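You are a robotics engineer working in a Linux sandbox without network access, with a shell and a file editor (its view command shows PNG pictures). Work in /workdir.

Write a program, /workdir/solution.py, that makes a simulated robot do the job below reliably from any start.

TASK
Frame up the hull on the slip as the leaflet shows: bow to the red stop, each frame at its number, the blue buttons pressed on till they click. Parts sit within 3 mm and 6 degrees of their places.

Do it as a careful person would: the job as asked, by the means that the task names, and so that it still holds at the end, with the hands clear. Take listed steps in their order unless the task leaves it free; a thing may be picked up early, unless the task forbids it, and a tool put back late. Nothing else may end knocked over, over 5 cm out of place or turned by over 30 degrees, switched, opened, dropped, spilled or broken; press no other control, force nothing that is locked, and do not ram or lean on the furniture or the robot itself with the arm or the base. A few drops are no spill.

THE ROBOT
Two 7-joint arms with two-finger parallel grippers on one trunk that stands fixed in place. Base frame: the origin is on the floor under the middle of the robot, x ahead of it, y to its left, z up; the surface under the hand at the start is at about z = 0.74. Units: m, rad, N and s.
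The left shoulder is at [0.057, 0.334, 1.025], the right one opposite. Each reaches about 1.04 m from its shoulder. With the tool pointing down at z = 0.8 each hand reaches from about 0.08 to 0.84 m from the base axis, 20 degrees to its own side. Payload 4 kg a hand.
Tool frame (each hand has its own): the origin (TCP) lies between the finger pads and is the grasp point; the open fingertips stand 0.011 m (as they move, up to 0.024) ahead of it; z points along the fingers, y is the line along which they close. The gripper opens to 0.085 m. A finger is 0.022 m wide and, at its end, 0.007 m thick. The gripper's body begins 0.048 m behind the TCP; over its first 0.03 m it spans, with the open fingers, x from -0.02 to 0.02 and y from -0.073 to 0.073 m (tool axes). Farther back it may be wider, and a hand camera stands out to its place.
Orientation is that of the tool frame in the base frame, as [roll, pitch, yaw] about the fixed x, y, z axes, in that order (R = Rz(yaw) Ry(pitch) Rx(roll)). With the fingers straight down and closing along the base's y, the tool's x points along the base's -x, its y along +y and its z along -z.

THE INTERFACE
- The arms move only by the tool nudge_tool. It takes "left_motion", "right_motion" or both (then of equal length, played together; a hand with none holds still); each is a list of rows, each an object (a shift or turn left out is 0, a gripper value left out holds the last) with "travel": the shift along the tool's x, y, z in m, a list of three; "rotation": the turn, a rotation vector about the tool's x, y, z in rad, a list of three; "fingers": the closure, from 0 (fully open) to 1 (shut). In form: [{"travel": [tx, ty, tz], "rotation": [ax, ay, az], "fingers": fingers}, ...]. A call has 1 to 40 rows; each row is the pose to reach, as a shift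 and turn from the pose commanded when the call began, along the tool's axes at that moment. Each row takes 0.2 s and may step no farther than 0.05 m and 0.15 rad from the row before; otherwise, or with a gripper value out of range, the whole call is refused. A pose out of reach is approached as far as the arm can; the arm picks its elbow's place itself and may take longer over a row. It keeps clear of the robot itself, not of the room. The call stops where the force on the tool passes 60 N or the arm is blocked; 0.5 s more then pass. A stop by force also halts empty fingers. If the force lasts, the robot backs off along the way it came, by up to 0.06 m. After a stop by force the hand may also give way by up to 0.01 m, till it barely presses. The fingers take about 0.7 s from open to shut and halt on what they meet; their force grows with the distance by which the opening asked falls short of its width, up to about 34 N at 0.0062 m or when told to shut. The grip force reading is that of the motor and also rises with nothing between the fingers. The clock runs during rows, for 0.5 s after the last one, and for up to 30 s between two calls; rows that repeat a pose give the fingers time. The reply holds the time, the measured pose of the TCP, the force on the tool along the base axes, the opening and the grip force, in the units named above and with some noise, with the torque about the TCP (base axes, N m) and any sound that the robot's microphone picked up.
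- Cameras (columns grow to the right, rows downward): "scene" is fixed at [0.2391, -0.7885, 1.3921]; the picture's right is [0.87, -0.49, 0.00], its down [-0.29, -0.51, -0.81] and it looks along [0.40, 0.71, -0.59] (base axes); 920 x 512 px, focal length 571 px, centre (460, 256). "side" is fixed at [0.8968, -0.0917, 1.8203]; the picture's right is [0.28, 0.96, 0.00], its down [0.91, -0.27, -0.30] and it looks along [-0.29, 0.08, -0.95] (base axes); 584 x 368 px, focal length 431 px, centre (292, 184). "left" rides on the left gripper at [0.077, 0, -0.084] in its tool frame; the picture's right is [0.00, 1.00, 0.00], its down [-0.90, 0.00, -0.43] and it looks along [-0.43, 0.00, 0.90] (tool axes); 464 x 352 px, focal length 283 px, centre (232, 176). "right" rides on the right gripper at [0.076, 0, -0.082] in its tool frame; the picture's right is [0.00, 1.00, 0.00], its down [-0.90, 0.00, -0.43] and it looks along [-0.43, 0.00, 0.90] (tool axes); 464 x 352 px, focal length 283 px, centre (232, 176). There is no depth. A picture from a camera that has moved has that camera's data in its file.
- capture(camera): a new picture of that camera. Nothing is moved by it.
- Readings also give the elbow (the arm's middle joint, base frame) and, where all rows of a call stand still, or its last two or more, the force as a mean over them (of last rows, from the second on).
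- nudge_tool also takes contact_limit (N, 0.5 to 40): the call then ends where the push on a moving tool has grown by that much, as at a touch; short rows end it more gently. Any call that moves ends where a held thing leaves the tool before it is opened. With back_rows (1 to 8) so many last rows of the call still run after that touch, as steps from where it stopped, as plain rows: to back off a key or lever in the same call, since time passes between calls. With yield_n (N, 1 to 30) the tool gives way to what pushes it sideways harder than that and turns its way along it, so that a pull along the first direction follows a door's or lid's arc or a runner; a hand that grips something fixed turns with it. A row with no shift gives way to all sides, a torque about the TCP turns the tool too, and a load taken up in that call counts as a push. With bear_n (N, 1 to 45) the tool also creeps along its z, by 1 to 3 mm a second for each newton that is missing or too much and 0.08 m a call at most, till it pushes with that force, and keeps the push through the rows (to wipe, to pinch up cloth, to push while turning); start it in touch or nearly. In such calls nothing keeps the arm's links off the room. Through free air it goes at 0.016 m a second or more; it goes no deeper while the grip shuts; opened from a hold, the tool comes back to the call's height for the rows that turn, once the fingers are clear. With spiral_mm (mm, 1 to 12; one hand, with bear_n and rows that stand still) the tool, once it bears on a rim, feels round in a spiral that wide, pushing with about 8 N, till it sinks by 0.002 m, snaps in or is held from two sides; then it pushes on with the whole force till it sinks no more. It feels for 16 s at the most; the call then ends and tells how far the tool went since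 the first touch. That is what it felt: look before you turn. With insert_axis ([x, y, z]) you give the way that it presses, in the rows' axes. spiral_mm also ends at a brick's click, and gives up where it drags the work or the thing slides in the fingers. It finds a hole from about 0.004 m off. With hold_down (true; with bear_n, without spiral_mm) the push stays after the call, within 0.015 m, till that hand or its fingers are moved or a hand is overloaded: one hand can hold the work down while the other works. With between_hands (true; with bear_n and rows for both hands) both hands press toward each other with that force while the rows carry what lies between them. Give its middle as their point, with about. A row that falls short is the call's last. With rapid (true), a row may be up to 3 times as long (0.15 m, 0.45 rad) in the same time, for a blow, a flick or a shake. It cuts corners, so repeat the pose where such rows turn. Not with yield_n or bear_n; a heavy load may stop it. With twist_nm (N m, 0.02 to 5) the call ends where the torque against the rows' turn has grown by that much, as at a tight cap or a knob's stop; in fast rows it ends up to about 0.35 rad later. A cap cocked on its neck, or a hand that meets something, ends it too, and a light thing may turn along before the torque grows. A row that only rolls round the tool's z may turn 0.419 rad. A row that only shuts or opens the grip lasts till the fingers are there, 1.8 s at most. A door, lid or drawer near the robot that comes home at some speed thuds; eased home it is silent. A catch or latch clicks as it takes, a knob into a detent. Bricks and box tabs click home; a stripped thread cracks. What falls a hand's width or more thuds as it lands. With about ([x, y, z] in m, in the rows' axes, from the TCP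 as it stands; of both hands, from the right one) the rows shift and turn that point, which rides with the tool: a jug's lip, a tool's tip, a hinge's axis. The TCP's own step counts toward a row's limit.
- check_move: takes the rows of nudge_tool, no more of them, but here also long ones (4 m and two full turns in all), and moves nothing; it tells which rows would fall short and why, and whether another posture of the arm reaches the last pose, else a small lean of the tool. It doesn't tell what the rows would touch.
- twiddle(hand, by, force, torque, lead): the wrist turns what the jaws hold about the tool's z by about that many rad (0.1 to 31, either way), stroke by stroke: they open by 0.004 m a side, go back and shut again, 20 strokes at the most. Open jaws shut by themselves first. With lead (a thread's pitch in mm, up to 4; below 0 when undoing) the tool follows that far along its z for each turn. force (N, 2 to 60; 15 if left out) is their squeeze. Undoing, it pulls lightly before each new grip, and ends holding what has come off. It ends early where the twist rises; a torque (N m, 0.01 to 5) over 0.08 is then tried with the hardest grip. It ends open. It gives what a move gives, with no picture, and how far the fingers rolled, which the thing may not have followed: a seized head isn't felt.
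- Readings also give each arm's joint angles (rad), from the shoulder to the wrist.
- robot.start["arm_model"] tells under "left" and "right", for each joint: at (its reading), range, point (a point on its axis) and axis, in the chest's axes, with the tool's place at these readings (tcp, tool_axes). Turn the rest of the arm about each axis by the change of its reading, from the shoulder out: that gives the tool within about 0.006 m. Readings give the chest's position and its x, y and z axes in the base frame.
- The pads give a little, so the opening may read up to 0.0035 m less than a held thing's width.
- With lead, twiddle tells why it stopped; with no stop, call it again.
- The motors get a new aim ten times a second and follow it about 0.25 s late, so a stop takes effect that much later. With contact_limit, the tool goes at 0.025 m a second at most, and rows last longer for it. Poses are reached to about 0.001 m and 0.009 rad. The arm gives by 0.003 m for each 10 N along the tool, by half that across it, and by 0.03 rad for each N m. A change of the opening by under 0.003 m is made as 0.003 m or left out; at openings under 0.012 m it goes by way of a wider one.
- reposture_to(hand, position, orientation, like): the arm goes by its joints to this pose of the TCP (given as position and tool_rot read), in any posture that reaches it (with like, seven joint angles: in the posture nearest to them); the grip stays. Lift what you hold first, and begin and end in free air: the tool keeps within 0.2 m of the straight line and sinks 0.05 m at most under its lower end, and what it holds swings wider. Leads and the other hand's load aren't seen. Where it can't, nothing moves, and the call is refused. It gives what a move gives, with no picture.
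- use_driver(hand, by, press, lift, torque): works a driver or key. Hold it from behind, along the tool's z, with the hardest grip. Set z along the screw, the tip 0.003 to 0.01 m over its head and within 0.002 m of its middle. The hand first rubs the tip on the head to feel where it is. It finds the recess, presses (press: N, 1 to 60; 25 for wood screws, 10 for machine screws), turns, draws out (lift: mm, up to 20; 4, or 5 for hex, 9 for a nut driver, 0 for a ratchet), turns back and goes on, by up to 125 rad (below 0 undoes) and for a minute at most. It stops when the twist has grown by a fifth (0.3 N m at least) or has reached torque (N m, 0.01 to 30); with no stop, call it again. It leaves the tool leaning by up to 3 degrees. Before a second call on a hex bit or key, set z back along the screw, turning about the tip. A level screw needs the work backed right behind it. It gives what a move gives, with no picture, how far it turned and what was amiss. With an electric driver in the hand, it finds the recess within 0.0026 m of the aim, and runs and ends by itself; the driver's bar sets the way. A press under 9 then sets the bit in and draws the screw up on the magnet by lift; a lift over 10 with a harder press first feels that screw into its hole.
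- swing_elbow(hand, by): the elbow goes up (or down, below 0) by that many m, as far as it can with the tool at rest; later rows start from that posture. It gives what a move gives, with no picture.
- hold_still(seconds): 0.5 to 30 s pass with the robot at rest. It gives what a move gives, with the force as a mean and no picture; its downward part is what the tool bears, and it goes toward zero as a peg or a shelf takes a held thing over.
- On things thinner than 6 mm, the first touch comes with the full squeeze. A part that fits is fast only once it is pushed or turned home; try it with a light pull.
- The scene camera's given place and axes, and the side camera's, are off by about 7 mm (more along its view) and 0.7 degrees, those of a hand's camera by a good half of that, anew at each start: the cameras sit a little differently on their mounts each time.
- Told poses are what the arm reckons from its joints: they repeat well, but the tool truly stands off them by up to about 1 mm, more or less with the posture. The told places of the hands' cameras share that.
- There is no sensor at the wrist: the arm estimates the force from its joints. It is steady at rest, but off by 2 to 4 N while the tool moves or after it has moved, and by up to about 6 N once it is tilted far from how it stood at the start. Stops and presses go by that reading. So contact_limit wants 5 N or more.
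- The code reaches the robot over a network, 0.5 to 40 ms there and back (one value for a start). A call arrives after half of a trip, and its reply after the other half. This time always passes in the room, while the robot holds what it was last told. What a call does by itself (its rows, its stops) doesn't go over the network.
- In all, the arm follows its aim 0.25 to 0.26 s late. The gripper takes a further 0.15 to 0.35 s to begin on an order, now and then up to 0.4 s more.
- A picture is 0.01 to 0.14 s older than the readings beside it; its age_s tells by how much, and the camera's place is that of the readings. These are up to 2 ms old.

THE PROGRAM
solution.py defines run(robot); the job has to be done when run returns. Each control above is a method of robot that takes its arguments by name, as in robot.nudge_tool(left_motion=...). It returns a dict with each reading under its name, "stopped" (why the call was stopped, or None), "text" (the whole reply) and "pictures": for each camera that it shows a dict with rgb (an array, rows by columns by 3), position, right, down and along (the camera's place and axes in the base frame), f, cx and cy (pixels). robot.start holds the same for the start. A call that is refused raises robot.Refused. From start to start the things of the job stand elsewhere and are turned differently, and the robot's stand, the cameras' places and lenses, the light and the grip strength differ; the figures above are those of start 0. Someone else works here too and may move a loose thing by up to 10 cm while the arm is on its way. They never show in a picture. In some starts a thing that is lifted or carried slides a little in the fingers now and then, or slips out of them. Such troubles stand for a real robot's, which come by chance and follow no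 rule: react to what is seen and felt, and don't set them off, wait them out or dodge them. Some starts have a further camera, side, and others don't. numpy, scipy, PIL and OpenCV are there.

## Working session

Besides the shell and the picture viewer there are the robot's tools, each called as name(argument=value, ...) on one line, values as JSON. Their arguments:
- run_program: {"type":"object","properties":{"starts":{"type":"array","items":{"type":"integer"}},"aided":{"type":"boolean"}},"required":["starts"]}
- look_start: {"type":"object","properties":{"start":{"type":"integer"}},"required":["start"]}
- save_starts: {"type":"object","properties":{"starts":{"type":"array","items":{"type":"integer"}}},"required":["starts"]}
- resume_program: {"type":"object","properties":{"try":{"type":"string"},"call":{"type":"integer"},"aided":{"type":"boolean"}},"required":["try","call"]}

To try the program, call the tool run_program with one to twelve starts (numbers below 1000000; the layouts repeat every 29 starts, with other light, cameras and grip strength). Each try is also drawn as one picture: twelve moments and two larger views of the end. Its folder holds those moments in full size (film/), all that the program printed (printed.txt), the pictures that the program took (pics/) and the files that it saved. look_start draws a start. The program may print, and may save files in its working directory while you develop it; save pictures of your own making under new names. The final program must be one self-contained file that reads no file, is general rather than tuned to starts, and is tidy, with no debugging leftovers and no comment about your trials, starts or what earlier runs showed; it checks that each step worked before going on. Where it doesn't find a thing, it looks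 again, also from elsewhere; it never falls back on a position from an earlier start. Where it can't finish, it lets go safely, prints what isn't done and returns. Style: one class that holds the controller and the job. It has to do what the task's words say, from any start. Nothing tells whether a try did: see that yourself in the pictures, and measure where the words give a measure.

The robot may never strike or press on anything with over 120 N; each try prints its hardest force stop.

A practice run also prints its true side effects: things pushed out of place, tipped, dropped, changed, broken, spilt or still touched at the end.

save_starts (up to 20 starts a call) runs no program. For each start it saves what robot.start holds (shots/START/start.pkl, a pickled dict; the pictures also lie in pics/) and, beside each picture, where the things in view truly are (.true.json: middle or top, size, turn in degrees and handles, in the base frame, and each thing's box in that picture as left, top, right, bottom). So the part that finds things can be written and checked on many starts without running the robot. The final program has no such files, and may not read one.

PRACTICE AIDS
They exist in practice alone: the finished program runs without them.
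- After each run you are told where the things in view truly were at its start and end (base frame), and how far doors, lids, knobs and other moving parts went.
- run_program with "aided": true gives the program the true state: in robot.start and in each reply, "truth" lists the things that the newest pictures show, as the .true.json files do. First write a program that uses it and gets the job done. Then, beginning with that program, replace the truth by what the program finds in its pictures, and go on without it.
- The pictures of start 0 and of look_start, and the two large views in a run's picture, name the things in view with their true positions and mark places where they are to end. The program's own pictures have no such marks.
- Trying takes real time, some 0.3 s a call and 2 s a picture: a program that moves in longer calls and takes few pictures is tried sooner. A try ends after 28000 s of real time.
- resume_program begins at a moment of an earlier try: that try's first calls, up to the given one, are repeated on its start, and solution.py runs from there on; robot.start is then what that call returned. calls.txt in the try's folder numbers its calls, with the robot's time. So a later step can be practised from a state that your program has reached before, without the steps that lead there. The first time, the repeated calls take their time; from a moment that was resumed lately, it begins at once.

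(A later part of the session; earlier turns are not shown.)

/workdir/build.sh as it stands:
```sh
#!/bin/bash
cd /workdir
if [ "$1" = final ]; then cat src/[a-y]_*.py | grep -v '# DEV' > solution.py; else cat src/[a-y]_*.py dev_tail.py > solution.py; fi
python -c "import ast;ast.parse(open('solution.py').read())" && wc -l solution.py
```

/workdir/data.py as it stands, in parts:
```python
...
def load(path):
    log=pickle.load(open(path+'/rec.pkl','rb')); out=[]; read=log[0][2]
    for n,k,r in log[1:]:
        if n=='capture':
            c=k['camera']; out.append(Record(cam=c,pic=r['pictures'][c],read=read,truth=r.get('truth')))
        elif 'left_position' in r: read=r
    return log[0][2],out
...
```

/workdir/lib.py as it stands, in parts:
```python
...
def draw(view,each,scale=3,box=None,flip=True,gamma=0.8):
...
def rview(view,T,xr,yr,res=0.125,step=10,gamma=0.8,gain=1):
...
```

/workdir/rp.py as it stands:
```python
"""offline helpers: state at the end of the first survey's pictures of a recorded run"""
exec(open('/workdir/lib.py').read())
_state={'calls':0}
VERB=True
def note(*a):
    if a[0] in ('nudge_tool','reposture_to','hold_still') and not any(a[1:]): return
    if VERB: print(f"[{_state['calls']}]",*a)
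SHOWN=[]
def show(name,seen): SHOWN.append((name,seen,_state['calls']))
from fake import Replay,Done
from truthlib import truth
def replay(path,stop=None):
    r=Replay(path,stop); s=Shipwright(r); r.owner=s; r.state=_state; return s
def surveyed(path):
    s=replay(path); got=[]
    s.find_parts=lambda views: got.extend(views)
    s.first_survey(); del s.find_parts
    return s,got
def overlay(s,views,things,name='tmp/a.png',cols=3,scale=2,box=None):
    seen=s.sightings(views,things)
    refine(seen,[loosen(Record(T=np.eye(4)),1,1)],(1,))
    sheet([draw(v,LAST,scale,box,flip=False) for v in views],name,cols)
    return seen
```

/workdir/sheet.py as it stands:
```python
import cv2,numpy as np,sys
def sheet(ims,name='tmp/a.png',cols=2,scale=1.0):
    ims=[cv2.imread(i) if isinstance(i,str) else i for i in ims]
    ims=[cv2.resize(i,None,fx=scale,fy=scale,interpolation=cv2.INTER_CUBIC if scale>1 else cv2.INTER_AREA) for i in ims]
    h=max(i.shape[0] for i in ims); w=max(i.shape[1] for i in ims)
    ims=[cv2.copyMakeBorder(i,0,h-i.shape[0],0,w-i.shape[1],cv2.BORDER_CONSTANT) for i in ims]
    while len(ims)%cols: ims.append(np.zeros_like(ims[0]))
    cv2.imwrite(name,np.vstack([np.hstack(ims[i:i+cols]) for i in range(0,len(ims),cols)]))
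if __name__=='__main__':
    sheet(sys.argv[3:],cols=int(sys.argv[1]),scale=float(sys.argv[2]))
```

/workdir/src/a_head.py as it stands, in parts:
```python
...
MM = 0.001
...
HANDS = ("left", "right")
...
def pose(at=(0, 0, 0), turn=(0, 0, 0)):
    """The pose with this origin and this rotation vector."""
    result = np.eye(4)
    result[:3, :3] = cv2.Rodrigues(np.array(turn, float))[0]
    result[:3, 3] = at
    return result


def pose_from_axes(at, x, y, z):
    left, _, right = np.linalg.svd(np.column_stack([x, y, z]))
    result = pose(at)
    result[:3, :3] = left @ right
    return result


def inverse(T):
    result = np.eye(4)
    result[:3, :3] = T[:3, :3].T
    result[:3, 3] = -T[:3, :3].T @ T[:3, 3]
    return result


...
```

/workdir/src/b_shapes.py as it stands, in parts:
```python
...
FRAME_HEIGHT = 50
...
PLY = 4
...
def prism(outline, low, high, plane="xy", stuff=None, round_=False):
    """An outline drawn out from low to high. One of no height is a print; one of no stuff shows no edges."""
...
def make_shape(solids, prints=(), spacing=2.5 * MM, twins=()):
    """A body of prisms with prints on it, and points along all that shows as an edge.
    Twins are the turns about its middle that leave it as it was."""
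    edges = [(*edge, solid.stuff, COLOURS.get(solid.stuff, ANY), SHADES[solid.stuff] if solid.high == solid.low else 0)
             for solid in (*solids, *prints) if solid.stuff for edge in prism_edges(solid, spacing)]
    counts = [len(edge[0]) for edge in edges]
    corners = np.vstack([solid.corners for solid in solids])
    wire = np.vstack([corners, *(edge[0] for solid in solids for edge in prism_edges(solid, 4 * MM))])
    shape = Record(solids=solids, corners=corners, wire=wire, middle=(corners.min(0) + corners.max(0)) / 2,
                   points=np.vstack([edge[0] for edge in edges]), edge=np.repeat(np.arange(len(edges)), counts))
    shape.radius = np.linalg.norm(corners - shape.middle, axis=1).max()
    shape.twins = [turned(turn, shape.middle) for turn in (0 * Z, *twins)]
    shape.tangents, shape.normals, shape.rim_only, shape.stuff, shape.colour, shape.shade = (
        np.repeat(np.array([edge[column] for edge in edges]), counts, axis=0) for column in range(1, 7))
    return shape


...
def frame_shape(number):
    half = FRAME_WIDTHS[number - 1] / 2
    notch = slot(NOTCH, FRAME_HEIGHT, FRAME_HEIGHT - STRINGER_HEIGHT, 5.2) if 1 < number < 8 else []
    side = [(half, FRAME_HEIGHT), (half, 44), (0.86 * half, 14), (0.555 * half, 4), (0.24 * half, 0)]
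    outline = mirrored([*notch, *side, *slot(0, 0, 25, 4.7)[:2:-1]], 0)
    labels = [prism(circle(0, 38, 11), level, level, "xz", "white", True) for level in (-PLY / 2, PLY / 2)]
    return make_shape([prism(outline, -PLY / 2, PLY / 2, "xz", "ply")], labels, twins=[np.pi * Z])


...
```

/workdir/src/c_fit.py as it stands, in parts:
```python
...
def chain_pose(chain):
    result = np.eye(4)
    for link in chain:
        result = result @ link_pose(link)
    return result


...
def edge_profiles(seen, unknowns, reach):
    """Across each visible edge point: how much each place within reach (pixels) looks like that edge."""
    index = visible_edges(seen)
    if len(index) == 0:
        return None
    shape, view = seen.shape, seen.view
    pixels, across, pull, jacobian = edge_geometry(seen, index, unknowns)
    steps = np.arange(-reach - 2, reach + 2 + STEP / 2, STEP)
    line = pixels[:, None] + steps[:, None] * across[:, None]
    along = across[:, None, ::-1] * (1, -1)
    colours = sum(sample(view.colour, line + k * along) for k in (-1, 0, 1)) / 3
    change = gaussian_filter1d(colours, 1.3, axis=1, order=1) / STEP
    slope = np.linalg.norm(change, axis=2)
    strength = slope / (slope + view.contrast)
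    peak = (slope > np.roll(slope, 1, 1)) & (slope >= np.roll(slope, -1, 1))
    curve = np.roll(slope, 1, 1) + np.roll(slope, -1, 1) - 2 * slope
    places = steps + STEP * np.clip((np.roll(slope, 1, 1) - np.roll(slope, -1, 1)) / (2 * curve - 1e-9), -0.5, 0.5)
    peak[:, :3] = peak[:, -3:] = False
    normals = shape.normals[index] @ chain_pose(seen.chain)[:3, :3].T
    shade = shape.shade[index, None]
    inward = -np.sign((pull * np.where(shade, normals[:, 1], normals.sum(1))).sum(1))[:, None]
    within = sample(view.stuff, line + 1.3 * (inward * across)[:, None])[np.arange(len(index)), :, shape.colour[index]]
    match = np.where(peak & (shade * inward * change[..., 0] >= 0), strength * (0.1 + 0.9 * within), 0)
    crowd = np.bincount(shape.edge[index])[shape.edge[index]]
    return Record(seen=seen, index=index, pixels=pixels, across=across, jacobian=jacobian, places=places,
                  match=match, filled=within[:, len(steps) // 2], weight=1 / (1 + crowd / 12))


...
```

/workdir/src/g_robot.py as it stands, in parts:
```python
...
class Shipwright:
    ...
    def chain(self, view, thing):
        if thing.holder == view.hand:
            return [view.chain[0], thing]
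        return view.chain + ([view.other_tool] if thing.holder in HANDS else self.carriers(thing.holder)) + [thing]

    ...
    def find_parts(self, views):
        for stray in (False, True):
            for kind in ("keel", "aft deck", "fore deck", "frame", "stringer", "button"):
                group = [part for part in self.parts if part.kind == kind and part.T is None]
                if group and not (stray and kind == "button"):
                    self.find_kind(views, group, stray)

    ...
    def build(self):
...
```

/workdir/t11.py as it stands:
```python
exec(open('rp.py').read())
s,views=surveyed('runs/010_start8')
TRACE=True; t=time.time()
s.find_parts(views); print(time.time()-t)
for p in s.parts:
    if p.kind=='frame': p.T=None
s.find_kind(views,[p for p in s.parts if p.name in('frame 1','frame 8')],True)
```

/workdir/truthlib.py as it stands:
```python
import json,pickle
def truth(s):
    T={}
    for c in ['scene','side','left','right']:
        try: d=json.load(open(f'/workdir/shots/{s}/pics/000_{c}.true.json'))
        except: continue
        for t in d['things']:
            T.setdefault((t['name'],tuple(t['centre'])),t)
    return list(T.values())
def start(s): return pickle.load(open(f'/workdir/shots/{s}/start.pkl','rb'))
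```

```bash
cd /workdir && cat resid.py | head -30; cat > t12.py <<'E'
exec(open('rp.py').read())
VERB=False
s,views=surveyed('runs/010_start8')
s.find_parts(views)
ims=[]
for n in (8,1,7,4):
    p=s.parts[n]
    for v in (views[1],views[2]):
        T=chain_pose(s.chain(v,p))@pose_from_axes([0,0,0],X,-Z,Y)
        side=np.sign(inverse(chain_pose(s.chain(v,p)))[1,3])
        T=T@pose([0,0,side*0.002])
        im=rview(v,T,(-56,56),(-58,6),res=0.16,gain=1.2)
        o=p.shape.solids[0].outline/MM
        cv2.polylines(im,[np.rint(np.c_[o[:,0]+56,-o[:,1]+58]/0.16).astype('i')],True,(0,0,255),1)
        ims.append(im)
sheet(ims,cols=2)
E
python t12.py
```

```text
from lib import *
def edge_residuals(eachs,shape,minn=15,minagree=0.2):
    "per model edge: displacement (mm) in the shape's axes"
    acc={}
    for e in eachs:
        if e.seen.shape is not shape: continue
        T=chain_pose(e.seen.chain); _,_,pull,_=edge_geometry(e.seen,e.index,[])
        pl=pull@T[:3,:3]*MM
        for k,p,m,a in zip(shape.edge[e.index],pl,e.miss,e.agree):
            acc.setdefault(k,[]).append((*p,m,a))
    for k in sorted(acc):
        A=np.array(acc[k]); n=len(A); good=A[:,4]>minagree
        if n<minn: continue
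        P=shape.points[shape.edge==k]/MM; i=np.flatnonzero(shape.edge==k)[0]
        if good.sum()>3:
            J=A[good,:3]; H=J.T@J+0.3*np.eye(3); d=np.linalg.solve(H,J.T@A[good,3]); sd=np.sqrt(np.diag(np.linalg.inv(H+1e3*np.outer(shape.tangents[i],shape.tangents[i]))))*0.4
            print(k,shape.stuff[i],'from',np.round(P[0],1),'to',np.round(P[-1],1),'n',n,'agree %.2f'%A[:,4].mean(),'d',np.round(d,2),'sd',np.round(sd,2),'rms %.2f'%np.std(A[good,3]-J@d))
        else: print(k,shape.stuff[i],'from',np.round(P[0],1),'to',np.round(P[-1],1),'n',n,'no match')
```

View /workdir/tmp/a.png

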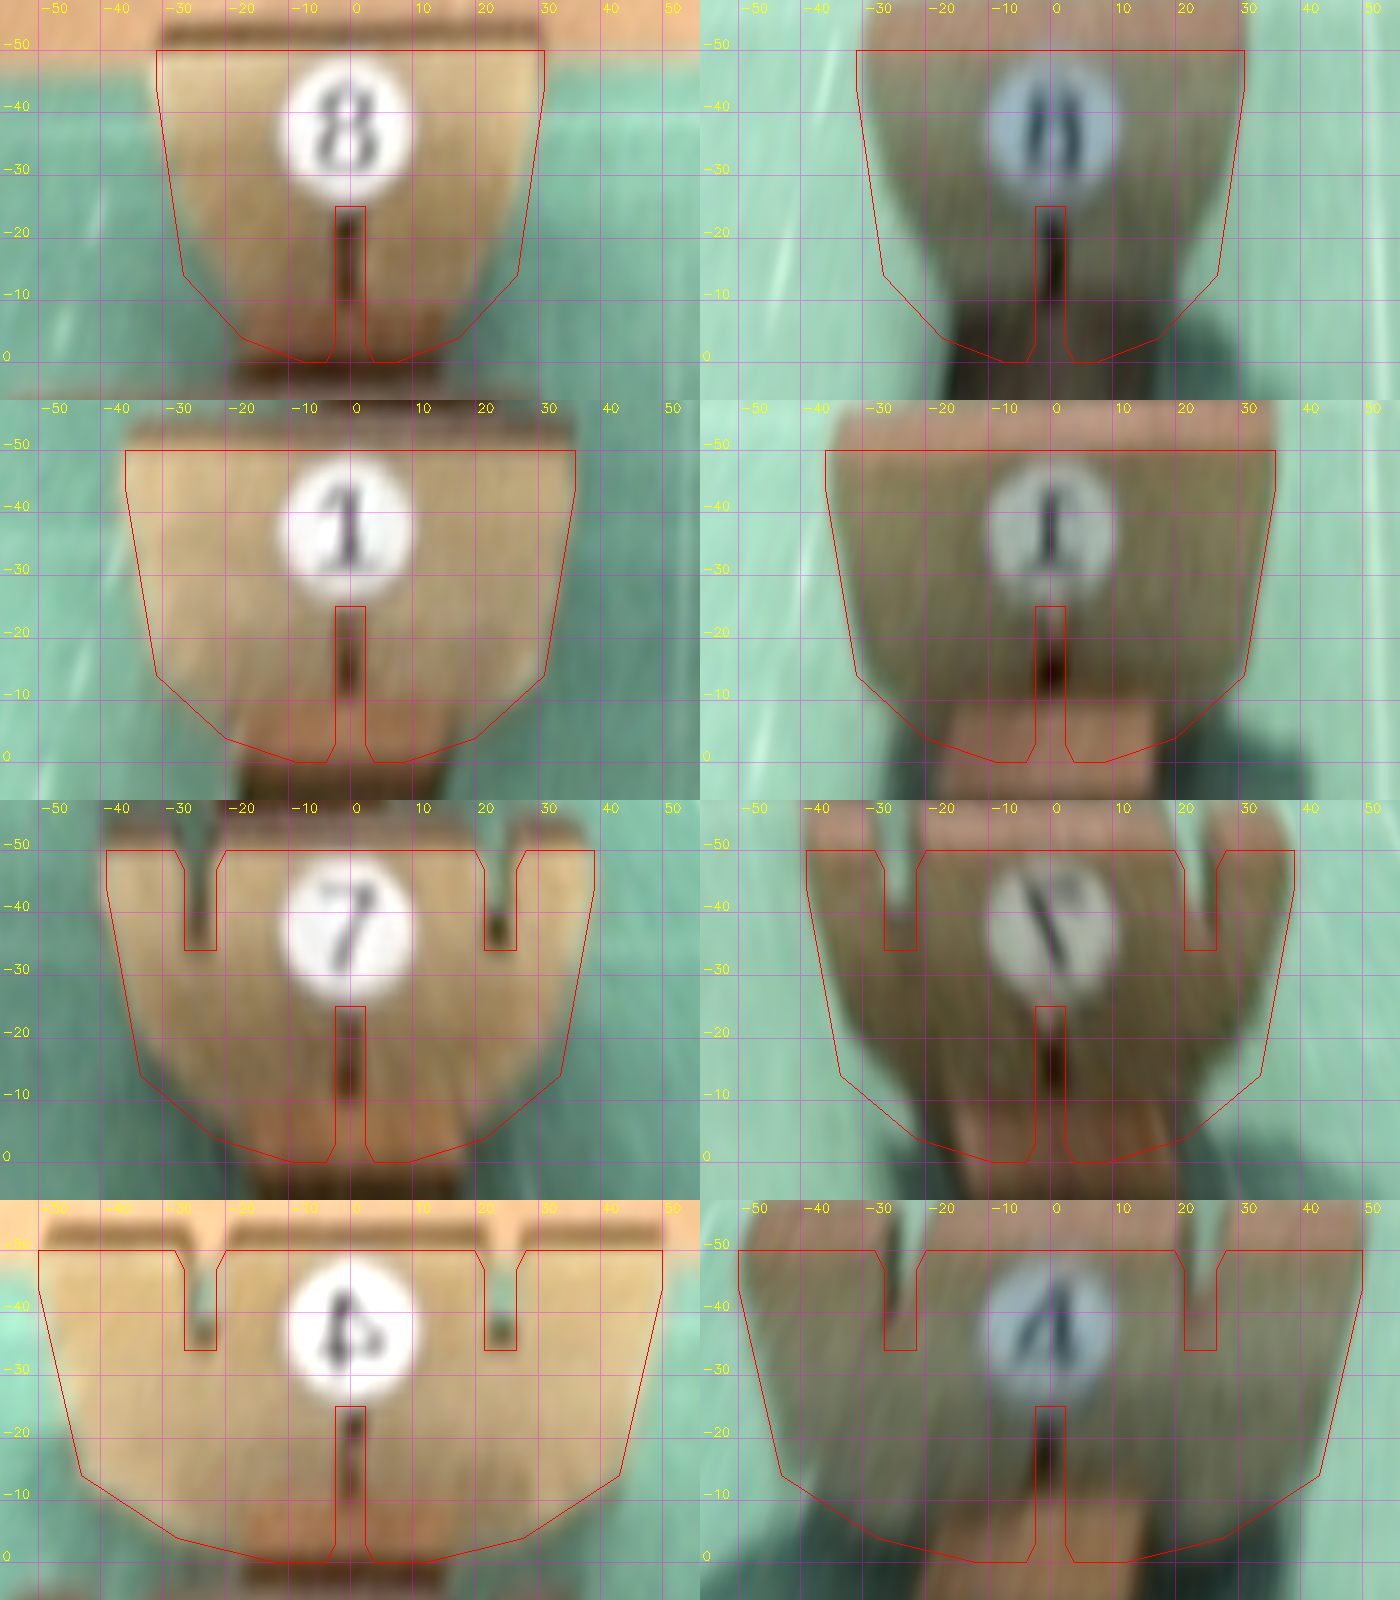

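```bash
cd /workdir && python - <<'E'
def rep(a,b,n=1):
    global s
    assert s.count(a)>=1,a
    s=s.replace(a,b,n)
p='src/b_shapes.py'; s=open(p).read()
rep('''    shape.twins = [''','''    shape.emphasis = np.ones(len(shape.points))
    shape.twins = [''')
rep('''    side = [(half, FRAME_HEIGHT), (half, 44), (0.86 * half, 14), (0.555 * half, 4), (0.24 * half, 0)]
''','''    bilge = {6: 16, 7: 19, 8: 22}.get(number, 14)
    side = [(half, FRAME_HEIGHT), (half, 44), (0.86 * half, bilge), (0.555 * half, 4 + (bilge - 14) * 0.6), (0.24 * half, 0)]
''')
rep('''    return make_shape([prism(outline, -PLY / 2, PLY / 2, "xz", "ply")], labels, twins=[np.pi * Z])
''','''    shape = make_shape([prism(outline, -PLY / 2, PLY / 2, "xz", "ply")], labels, twins=[np.pi * Z])
    shape.emphasis[(np.abs(shape.points[:, 0]) > 0.8 * half * MM) & (np.abs(shape.tangents[:, 0]) < 0.5)] = 3
    return shape
''')
open(p,'w').write(s)
p='src/c_fit.py'; s=open(p).read()
rep("weight=1 / (1 + crowd / 12)","weight=shape.emphasis[index] / (1 + crowd / 12)")
open(p,'w').write(s)
E
python t11.py | grep -E "frame" | awk '$3=="frame" && ($5>0.47 || $2=="found")' | cut -c1-90; ./build.sh
```

```text
[47]     ? frame 1 0.64 0.55 [0.352 0.364 0.773] [-0.4  0.9  0.7]
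[47]     ? frame 2 0.65 0.60 [0.476 0.321 0.773] [-0.6 -0.1 -0.1]
[47]     ? frame 2 0.56 0.52 [0.352 0.322 0.773] [0.3 0.9 0.9]
[47]     ? frame 3 0.63 0.52 [0.352 0.278 0.773] [-0.5  0.3  0.6]
[47]     ? frame 3 0.54 0.48 [0.476 0.278 0.773] [  -0.5   -1.5 -179.7]
[47]     ? frame 4 0.56 0.43 [0.476 0.407 0.773] [   0.3    0.2 -179.9]
[47]     ? frame 5 0.63 0.49 [0.476 0.278 0.773] [  0.2   0.5 179.9]
[47]     ? frame 5 0.49 0.24 [0.351 0.279 0.772] [ -1.7  -0.  179.2]
[47]     ? frame 5 0.49 0.40 [0.476 0.407 0.773] [  -0.2   -0.  -179.9]
[47]     ? frame 6 0.55 0.48 [0.353 0.278 0.772] [  -1.    -3.  -179.1]
[47]     ? frame 6 0.63 0.56 [0.352 0.321 0.774] [  -0.     0.2 -179.7]
[47]     ? frame 7 0.62 0.57 [0.476 0.364 0.773] [-0.5 -0.2 -0.1]
[47]     ? frame 8 0.51 0.35 [0.352 0.407 0.773] [-0.4  1.2  0.8]
[47]   found frame 2 0.65 [0.476 0.321 0.773] [-0.6 -0.1 -0.1]
[47]   found frame 1 0.64 [0.352 0.364 0.773] [-0.4  0.9  0.7]
[47]   found frame 3 0.63 [0.352 0.278 0.773] [-0.5  0.3  0.6]
[47]   found frame 6 0.63 [0.352 0.321 0.774] [  -0.     0.2 -179.7]
[47]   found frame 5 0.63 [0.476 0.278 0.773] [  0.2   0.5 179.9]
[47]   found frame 7 0.62 [0.476 0.364 0.773] [-0.5 -0.2 -0.1]
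[47]   found frame 4 0.56 [0.476 0.407 0.773] [   0.3    0.2 -179.9]
[47]   found frame 8 0.51 [0.352 0.407 0.773] [-0.4  1.2  0.8]
1446 solution.py
```

run_program(starts=[8])

```text
start 8: the program ran to its end; ended at 1059 s after 575 calls; force stops 0; side effects: none; picture: runs/011_start8/film.png
truly, at the start (base frame, m): building slip middle [0.487, 0.015, 0.763], turned -90.0 degrees; keel middle [0.379, 0.012, 0.785], turned -90.0 degrees; hull frame middle [0.353, 0.364, 0.773], turned -90.0 degrees; hull frame middle [0.477, 0.321, 0.773], turned -90.0 degrees; hull frame middle [0.353, 0.278, 0.773], turned -90.0 degrees; hull frame middle [0.477, 0.407, 0.773], turned -90.0 degrees; hull frame middle [0.477, 0.278, 0.773], turned -90.0 degrees; hull frame middle [0.353, 0.321, 0.773], turned -90.0 degrees; hull frame middle [0.477, 0.364, 0.773], turned -90.0 degrees; hull frame middle [0.353, 0.407, 0.773], turned -90.0 degrees; stringer middle [0.278, -0.042, 0.756], turned -108.0 degrees; stringer middle [0.339, 0.02, 0.756], turned -90.0 degrees; aft deck middle [0.373, -0.303, 0.765], turned -90.0 degrees; fore deck middle [0.503, -0.307, 0.765], turned -90.0 degrees; deck button middle [0.286, -0.348, 0.755], turned -16.0 degrees; deck button middle [0.281, -0.414, 0.755], turned -41.0 degrees
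truly, at the end (base frame, m): building slip middle [0.487, 0.015, 0.763], turned -90.0 degrees; keel middle [0.486, 0.007, 0.806], turned -90.0 degrees; hull frame middle [0.486, 0.167, 0.805], turned -90.0 degrees; hull frame middle [0.486, 0.129, 0.805], turned -88.0 degrees; hull frame middle [0.486, 0.091, 0.805], turned -88.0 degrees; hull frame middle [0.486, 0.053, 0.805], turned -88.0 degrees; hull frame middle [0.486, 0.015, 0.805], turned -88.0 degrees; hull frame middle [0.486, -0.023, 0.805], turned -88.0 degrees; hull frame middle [0.486, -0.061, 0.805], turned -88.0 degrees; hull frame middle [0.486, -0.099, 0.805], turned -90.0 degrees; stringer middle [0.461, 0.034, 0.821], turned -90.0 degrees; stringer middle [0.509, 0.035, 0.823], turned -90.0 degrees; aft deck middle [0.485, 0.096, 0.84], turned -90.0 degrees; fore deck middle [0.485, -0.074, 0.839], turned -89.0 degrees; deck button middle [0.485, 0.148, 0.842], turned -30.0 degrees; deck button middle [0.485, -0.118, 0.842], turned -40.0 degrees
563] nudge_tool stopped in row 9 (right hand): the force on the tool changed by as much as was asked; the commanded pose now lies on the row's line, as far along as the tool got 
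[563] lowered [0.6 0.3 1.6] [-0.9, -0.4, -0.8]
[564] pressed [ 3.1  0.4 -1.1] [-4.2, -4.7, 23.3] ip_force: 37.8
right_joint angles: [0.26, 0.665, -0.028, 1.592, -0.291, 0.997, -1.155]
right_elbow: [0.3119, -0.2689, 1.3562]
right joints allow a turn about the tool's z of: [2.443, -5.411]
chest position: [-0.0003, 0.0, 1.0249]
chest axes: [[1.0, 0.0, 0.0004], [0.0, 1.0, 0.0], [-0.0004, 0.0, 1.0]]
[566] observe fore button hull 0.49 part 0.59 0.74 slip [ 0.2  0.   0.2 -0.1  0.3 -1.3] part [ -0.4  -0.1   2.2 -20.2  37.3   0. ] keel [  0.6  -0.4   0.  -88.4   0.4   1.7]
[573] observe fore button hull 0.64 part 0.57 0.39 slip [-0.1  1.1 -0.4  0.1 -0.1 -2.6] part [ 0.2 -0.3  0.2 25.9 24.8 -4.3] keel [ 0.6 -0.2  0.1 16.4 -0.4  3.1]
[573] seated fore button 0.48 1.7 mm 1.0 deg
not done: []
cpu 80 calls 575 left []
                                                                                                                                                                                                                                                                                                                                                                                                                                                                                                                                                                                                                                                                                                                                                                                                                                                                                                                                                                                                                                                                                                                                                                                                                                                                                                                                                                                                                                                                                                                                                            END
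```

```bash
cd /workdir && grep -v -E "^(right|left|chest)" runs/011_start8/printed.txt | grep -v -E "found|close look" | cut -c1-200 | sed -n '4,200p'
```

```text
[20] slip [0.73 0.31 0.27 0.25 0.15 0.25 0.09 0.12 0.38 0.29 0.24 0.24 0.41 0.18 0.44 0.66 0.14 0.09 0.24 0.24 0.18 0.12 0.06 0.03]
[47] calibration 0.7495447253444685 [0.487 0.015 0.767] [array([-4.038,  2.757, -5.673,  6.757,  3.956, -1.123]), array([ 0.436, -3.528,  5.16 ,  5.547, -0.188, -6.192])]
[47] ===== keel left cost 0.0 123.3
[64] pinched 0.0038 [-1.4, 0.5, 1.5] [ 0.1 -0.1 -0.3  2.5  1.4 -0.2]
[71] observe keel hull 0.73 part 0.63 0.65 slip [-0.6 -0.   0.2 -0.  -0.   0.2] part [0.1 0.1 0.4 4.9 1.  4.5] keel 
[75] aimed [-0.6 -0.4 13.6] [ 5.6 -1.1  5.6]
[76] lowered [ 0.1 -0.4  0.2] [-1.9, -0.3, 5.4]
[81] observe keel hull 0.74 part 0.68 0.66 slip [-0.4  0.2 -0.  -0.1 -0.  -0.3] part [ 0.   0.   0.1 -7.4 -0.4 -4.5] keel 
[81] seated keel 0.67 0.6 mm 0.4 deg
[82] ===== frame 1 left cost 0.3 208.7
[93] identify 1:0.54 2:0.12 3:0.10 4:0.13 5:0.10 6:0.12 7:0.31 8:0.45
[99] pinched 0.0038 [-1.2, -0.3, 1.4] [ 0.3 -0.1 -0.5  2.6 -2.  -2.1]
[105] observe frame 1 hull 0.62 part 0.66 0.68 slip [ 0.9 -0.6 -0.8 -0.  -0.1  0.3] part [ 0.8  0.3 -1.4  6.   4.8  4.3] keel [ 0.1 -0.2  0.3 -1.7 -0.4  0.5]
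[108] aimed [ 0.5  0.5 53.9] [-4.2 -1.1 -5.8]
[109] lowered [-0.6  0.2 -0.3] [-0.6, -0.4, 2.4]
[114] observe frame 1 hull 0.63 part 0.63 0.62 slip [-0.5  0.1  0.1 -0.  -0.   0.4] part [-0.7  1.   0.1 16.  -0.8  0. ] keel [ 0.1 -0.2  0.3 -0.8  0.   0.6]
[114] seated frame 1 0.62 0.3 mm 0.6 deg
[115] ===== frame 2 left cost 0.3 267.0
[126] identify 2:0.59 3:0.27 4:0.22 5:0.25 6:0.38 7:0.42 8:0.40
[134] pinched 0.0038 [-0.2, 1.5, 1.7] [-0.2  0.3  0.5  0.6  1.7 -0.1]
[140] observe frame 2 hull 0.61 part 0.16 0.60 slip [ 0.2  0.3  0.5 -0.   0.2 -1.5] part [ -0.5  -0.5  -0.3 -15.7   4.3  -7.4] keel [ 0.  -0.1  0.3  0.5  0.2  0.2]
[143] aimed [ 0.   0.1 54. ] [-0.6  1.   4.3]
[144] lowered [-0.1  0.  -0.1] [-1.2, -0.4, 3.6]
[149] observe frame 2 hull 0.55 part 0.09 0.63 slip [-0.3 -0.1  0.  -0.   0.3  1.4] part [ -0.1  -0.4   0.1 -13.3   6.    9.5] keel [ 0.1 -0.1  0.3  2.3  0.1 -1.4]
[149] seated frame 2 0.47 0.2 mm 0.9 deg
[150] ===== frame 3 left cost 0.3 325.6
[161] identify 3:0.60 4:0.29 5:0.35 6:0.50 7:0.47 8:0.41
[167] pinched 0.0038 [-1.4, 0.8, 0.5] [-0.6  0.2  0.6 -1.2  4.   7.7]
[173] observe frame 3 hull 0.61 part 0.30 0.62 slip [-0.3  0.2 -0.1 -0.   0.4 -0.4] part [ -0.7  -0.6  -0.5 -14.6   7.   -5.6] keel [ 0.1 -0.1  0.2  4.1  0.4 -0.7]
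[176] aimed [-0.3  0.2 54. ] [-0.3  2.4 -0.4]
[177] lowered [-0.1 -0.4  0.1] [-1.7, 1.4, 3.4]
[182] observe frame 3 hull 0.55 part 0.03 0.64 slip [ 0.3 -0.2  0.4 -0.1  0.2  1.3] part [ -0.2  -0.1   0.  -12.5   5.9   6.8] keel [-0.  -0.1  0.2  1.9  0.2 -0.7]
[182] seated frame 3 0.46 0.3 mm 0.8 deg
[183] ===== frame 4 left cost 0.3 383.1
[194] identify 4:0.53 5:0.47 6:0.46 7:0.46 8:0.39
[199] pinched 0.0038 [-1.4, -1.4, 0.8] [ 0.2 -0.2  0.3 -0.  -4.2 -0.1]
[205] observe frame 4 hull 0.63 part 0.63 0.66 slip [-0.3 -0.1 -0.3 -0.   0.6  0.2] part [ 0.4  0.6 -0.2 13.7  0.8 -0.4] keel [ 0.   0.1  0.2  3.   0.8 -0.8]
[211] aimed [ 0.4  0.6 53.6] [-4.6 -7.4 -2. ]
[212] lowered [-0.3 -0.6  0.1] [-1.8, 2.3, 2.7]
[217] observe frame 4 hull 0.58 part 0.50 0.64 slip [-0.1 -0.1 -0.1 -0.   0.4 -0.9] part [-0.5 -0.1 -0.   8.6  2.7  1.9] keel [ 0.   0.1  0.2  2.8  0.4 -1.1]
[217] seated frame 4 0.59 0.2 mm 0.4 deg
[218] ===== frame 5 left cost 0.3 443.8
[229] identify 5:0.55 6:0.47 7:0.47 8:0.36
[235] pinched 0.0038 [-0.4, 0.8, -0.4] [ 0.1 -0.2 -0.2 -2.  -3.2  4.2]
[241] observe frame 5 hull 0.59 part 0.57 0.61 slip [ 0.3  0.3  0.2 -0.1  0.  -1. ] part [ 1.2  0.7 -0.7 11.6 -8.5  3.1] keel [-0.1  0.2  0.2  6.   0.6 -1.2]
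[243] aimed [-0.1  0.1 53.6] [ 1.3  1.4 -2. ]
[244] lowered [-0.5 -0.3  0.3] [-3.0, 0.8, 3.7]
[249] observe frame 5 hull 0.55 part 0.49 0.62 slip [-0.4 -0.3  0.   0.   0.4  1.1] part [-0.5 -0.1  0.1  2.7 -2.9 -7. ] keel [ 0.   0.2  0.2  4.1  0.3 -1.1]
[249] seated frame 5 0.56 0.4 mm 0.3 deg
[250] ===== frame 6 left cost 0.3 498.2
[261] identify 6:0.53 7:0.48 8:0.41
[266] pinched 0.0038 [-1.1, 2.0, 1.2] [-0.  -0.2 -0.3  1.8 -2.8 -0.6]
[272] observe frame 6 hull 0.58 part 0.63 0.61 slip [ 0.2  0.2 -0.1  0.   0.5  0.6] part [ 1.2  0.6 -0.7 10.2 -7.6  3.2] keel [-0.   0.2  0.2  4.8  0.6 -1.5]
[276] aimed [-0.3  0.1 54.7] [-2.3 -7.9  7.5]
[277] lowered [0.4 0.1 0.5] [-2.7, 1.1, 5.0]
[282] observe frame 6 hull 0.56 part 0.46 0.62 slip [-0.1  0.1  0.1  0.1 -0.1 -1.7] part [ 0.1 -0.2 -0.1 -3.7  2.5 -1.9] keel [ 0.   0.4  0.2  4.3 -0.2 -0.1]
[282] seated frame 6 0.57 0.5 mm 0.1 deg
[283] ===== frame 7 left cost 0.3 555.7
[294] identify 7:0.53 8:0.39
[300] pinched 0.0038 [-1.2, -1.0, 1.1] [-0.3  0.5 -0.1  4.2  4.4 -1.2]
[306] observe frame 7 hull 0.55 part 0.33 0.57 slip [-0.3 -0.1  0.2  0.1  0.7  2.4] part [ -0.4  -0.6  -0.2 -14.5   5.6   0.2] keel [-0.   0.4  0.2  4.5  0.5 -1. ]
[310] aimed [ 0.  -0.3 54. ] [-1.   2.  -1.8]
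[311] lowered [ 0.  -0.5  0.1] [-2.3, -0.4, 3.6]
[316] observe frame 7 hull 0.52 part 0.13 0.64 slip [ 0.2 -0.  -0.1  0.1  0.6 -1. ] part [-0.3  0.   0.4 -7.9  6.9  2.1] keel [-0.1  0.4  0.2  4.3  0.6 -2.1]
[316] seated frame 7 0.49 0.6 mm 0.6 deg
[317] ===== frame 8 left cost 0.3 613.9
[328] identify 8:0.50
[333] pinched 0.0038 [-1.2, -0.6, 0.4] [ 0.1  0.2  0.4  1.  -3.  -7.3]
[339] observe frame 8 hull 0.54 part 0.47 0.57 slip [-0.1  0.1  0.1  0.   0.6  1.2] part [ -0.7  -0.4  -0.6 -10.3   1.3  -1.4] keel [-0.2  0.5  0.1  4.4  1.2 -1.7]
[343] aimed [ 0.5  0.2 54. ] [ 2.4  0.7 -4.4]
[344] lowered [ 0.3 -0.5  0.4] [-2.4, 2.6, 6.3]
[349] observe frame 8 hull 0.52 part 0.32 0.54 slip [ 0.1  0.1  0.   0.1  0.5 -0.6] part [  0.9   0.5  -0.2  -2.6 -21.4   4.9] keel [-0.1  0.4  0.1  4.7  0.5 -1.6]
[349] seated frame 8 0.48 0.6 mm 1.3 deg
[350] ===== port stringer left cost 0.0 674.2
[368] pinched 0.0038 [-1.7, 0.2, 0.3] [ 0.5  0.7  0.6 -0.2 -4.1  0.6]
[374] observe port stringer hull 0.61 part 0.62 0.56 slip [ 0.3 -0.8 -0.3  0.1 -0.1 -1.9] part [ 0.9  0.2  1.5 11.4 -7.2  4.1] keel [-0.1  0.4  0.1 -2.4  0.1  0.4]
[380] aimed [-0.  -0.7 19.8] [-0.2  0.1 -3.2]
[381] lowered [1.2 0.6 0.5] [-1.0, 0.6, 4.2]
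[386] observe port stringer hull 0.58 part 0.64 0.58 slip [-0.2 -0.2 -0.1  0.  -0.1 -1.8] part [  0.4  -0.3  -0.6 -62.1  -9.    9. ] keel [ -0.2  -0.    0.1 -54.3  -0.   -0.1]
[386] seated port stringer 0.60 1.4 mm 3.7 deg
[387] ===== starboard stringer left cost 0.0 732.2
[402] pinched 0.0038 [-2.6, 0.7, 1.0] [ 0.3 -0.2  0.1  1.6  4.2  0.6]
[408] observe starboard stringer hull 0.55 part 0.67 0.55 slip [ 0.3  0.5  0.   0.  -0.2 -0.7] part [ -0.4   0.2   0.2   5.8 -15.8   2.6] keel [ -0.2  -0.2   0.1 -53.7  -0.3  -0.4]
[413] aimed [ 0.3  0.8 20.1] [2.4 3.  6.1]
[414] lowered [-0.7 -0.  -0.3] [-1.9, 1.6, 3.6]
[420] observe starboard stringer hull 0.46 part 0.73 0.56 slip [ 0.5  0.4  0.4 -0.   0.5  1.3] part [-0.5 -0.4  0.1 10.7  9.2 -6.5] keel [0.4 0.1 0.2 3.8 0.4 2.7]
[420] seated starboard stringer 0.64 0.3 mm 0.4 deg
[422] ===== aft deck right cost 0.0 787.4
[437] pinched 0.0282 [-3.0, 0.2, -1.0] [-0.   0.4  0.1 -2.1 -2.4 -1.8]
[446] observe aft deck hull 0.41 part 0.71 0.65 slip [ 1.2  0.4  0.8 -0.1 -0.   4.5] part [ 0.2 -0.1 -0.2 -0.1  0.2 -0.5] keel [-0.1 -0.1  0.1  4.8  0.8  6.8]
[450] aimed [-0.3  0.4 17.5] [ 1.2 -0.4  0.8]
[451] lowered [ 0.4  0.1 -0.8] [-1.5, 1.1, 3.9]
[456] observe aft deck hull 0.46 part 0.80 0.66 slip [-0.2 -0.6 -0.9 -0.1 -0.  -4.7] part [-0.5  0.2  1.1 -4.4  3.8  0.1] keel [ 0.7 -0.5  0.  -8.6  0.2  8.4]
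[456] seated aft deck 0.72 0.9 mm 0.3 deg
[459] ===== fore deck right cost 0.0 848.3
[474] pinched 0.0282 [-0.5, -0.2, -0.6] [-1.   0.2 -0.3 -0.7 -0.9  2.4]
[482] observe fore deck hull 0.49 part 0.74 0.69 slip [-0.6  0.2  0.1 -0.  -0.   2.1] part [ 1.4 -0.  -0.1  5.1  1.   1. ] keel [ 1.1 -0.3 -0.  -2.2  0.1  9.5]
[487] aimed [ 0.6  0.4 16.6] [ 1.  -5.3 -1.7]
[488] lowered [-0.  -0.2  1.2] [-2.1, 1.0, 6.1]
[493] observe fore deck hull 0.48 part 0.82 0.68 slip [-0.1 -0.   0.3 -0.  -0.1 -0.7] part [-0.3  0.  -0.5  8.7 -1.4 -0.9] keel [ 1.5 -0.1 -0.1 -0.6 -0.   9.3]
[493] seated fore deck 0.74 0.7 mm 0.6 deg
[496] ===== aft button right cost 0.8 911.2
[514] pinched 0.0163 [-1.6, -0.1, 0.2] [0.2 0.2 0.7 1.1 0.3 6.2]
[520] observe aft button hull 0.58 part 0.29 0.20 slip [ 1.5 -0.1 -0.2 -0.  -0.  -1.2] part [  0.2  -0.5  -0.1 -47.1 -34.2   0.1] keel [ 0.7  0.1 -0.1  0.4  0.2  5.9]
[523] aimed [-0.  -0.1 13. ] [ 0.5 -2.4  1.9]
[524] lowered [0.9 0.4 1.7] [-0.2, -1.4, 3.7]
[525] pressed [ 2.8  0.8 -1.2] [-2.6, -5.1, 21.4] int angles: [0.688, 0.908, -0.024, 1.075, -0.281, 1.122, -1.62]
heard: snap
[527] observe aft button hull 0.51 part 0.51 0.43 slip [ 0.2 -0.5  0.1 -0.1 -0.1  1.9] part [-0.1  0.   1.4 18.9  6.  -0. ] keel [  0.2   0.2  -0.  -31.9  -0.    4.8]
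[534] observe aft button hull 0.58 part 0.46 0.34 slip [-0.4  0.3  0.1 -0.1 -0.  -0.4] part [ -0.1  -0.5   0.3 -12.5  29.3 -18. ] keel [ 0.3  0.3 -0.   1.3 -0.   4.1]
[534] seated aft button 0.40 1.2 mm 0.9 deg
[535] ===== fore button right cost 0.8 980.3
[552] pinched 0.0166 [-0.4, -1.6, 1.0] [-0.6  0.1  0.2 -0.6 -9.8 -5.6]
[558] observe fore button hull 0.58 part 0.46 0.26 slip [-1.4 -1.4 -0.8  0.1  0.3  6.6] part [ -0.4   0.9  -0.4 -29.9 -38.    0. ] keel [  0.5  -0.1   0.  -18.7   0.    2.2]
[562] aimed [ 0.1 -0.5 13.1] [ 4.9 -2.6 -6. ]
[563] nudge_tool stopped in row 9 (right hand): the force on the tool changed by as much as was asked; the commanded pose now lies on the row's line, as far along as the tool got 
[563] lowered [0.6 0.3 1.6] [-0.9, -0.4, -0.8]
[564] pressed [ 3.1  0.4 -1.1] [-4.2, -4.7, 23.3] ip_force: 37.8
[566] observe fore button hull 0.49 part 0.59 0.74 slip [ 0.2  0.   0.2 -0.1  0.3 -1.3] part [ -0.4  -0.1   2.2 -20.2  37.3   0. ] keel [  0.6  -0.4   0.  -88.4   0.4   1.7]
[573] observe fore button hull 0.64 part 0.57 0.39 slip [-0.1  1.1 -0.4  0.1 -0.1 -2.6] part [ 0.2 -0.3  0.2 25.9 24.8 -4.3] keel [ 0.6 -0.2  0.1 16.4 -0.4  3.1]
[573] seated fore button 0.48 1.7 mm 1.0 deg
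not done: []
cpu 80 calls 575 left []
                                                                                                                                                                                                        
```

```bash
cd /workdir && python - <<'E'
import pickle
log=pickle.load(open('runs/011_start8/rec.pkl','rb'))
for i,l in enumerate(log):
    if 'heard' in l[2]: print(i,l[0],repr(l[2]['heard']))
E
cat > t13.py <<'E'
exec(open('rp.py').read())
VERB=False
s=replay('runs/011_start8')
OBS=[]
orig=s.observe
def obs(hand,part,watching):
    r=orig(hand,part,watching)
    name,seen,c=SHOWN[-1]
    OBS.append((c,part.name,part.holder,[(x.view,x.shape,chain_pose(x.chain)) for x in seen],[draw(v,LAST,3,None,flip=False) for v in {id(x.view):x.view for x in seen}.values()]))
    return r
s.observe=obs
try: s.build()
except Done: pass
ims=[]
for c,name,holder,seen,_ in OBS:
    if name.startswith('frame') and holder in HANDS:
        v,shape,T0=seen[-1]
        side=np.sign(inverse(T0)[1,3]); T=T0@pose_from_axes([0,0,0],X,-Z,Y)@pose([0,0,side*0.002])
        im=rview(v,T,(-56,56),(-58,6),res=0.16,gain=1.2)
        o=shape.solids[0].outline/MM
        cv2.polylines(im,[np.rint(np.c_[o[:,0]+56,-o[:,1]+58]/0.16).astype('i')],True,(0,0,255),1)
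        ims.append(im)
sheet(ims,cols=2)
pickle.dump([(c,n,h,[(v.rgb.astype('u1'),v.f,v.centre,T) for v,sh,T in seen[-1:]],[cv2.imencode('.jpg',i)[1] for i in d]) for c,n,h,seen,d in OBS],open('tmp/obs.pkl','wb'))
E
time python t13.py
```

```text
525 nudge_tool 'snap'
563 nudge_tool 'snap'
not done: []
real	1m18.943s
user	1m58.953s
sys	0m1.407s
```

View /workdir/tmp/a.png

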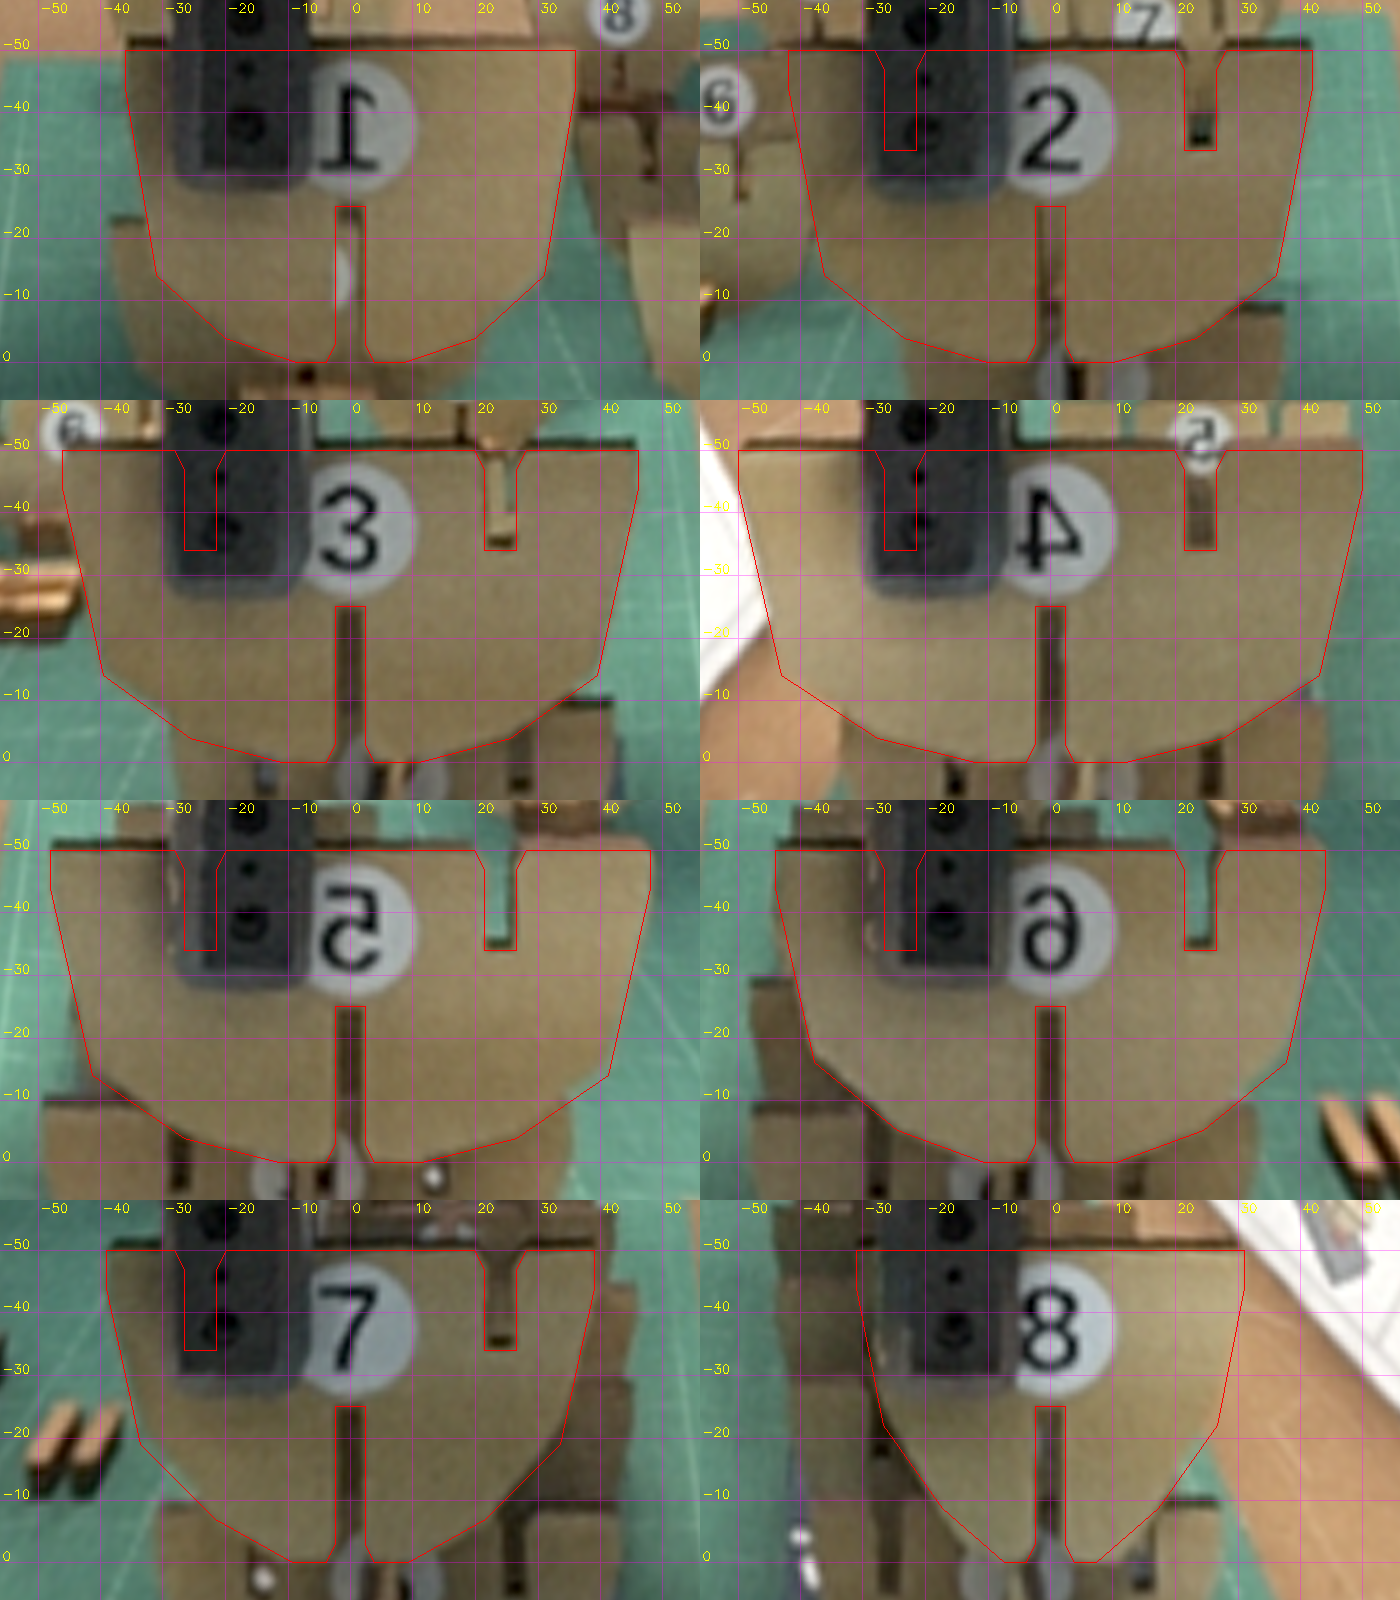

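```bash
cd /workdir && python - <<'E'
import pickle,cv2
from sheet import sheet
O=pickle.load(open('tmp/obs.pkl','rb'))
ims=[]
for c,n,h,_,d in O:
    if c in (173,182,446): ims+=[cv2.imdecode(i,1) for i in d]
sheet(ims,cols=2,scale=0.55)
E
```

```text
(no output)
```

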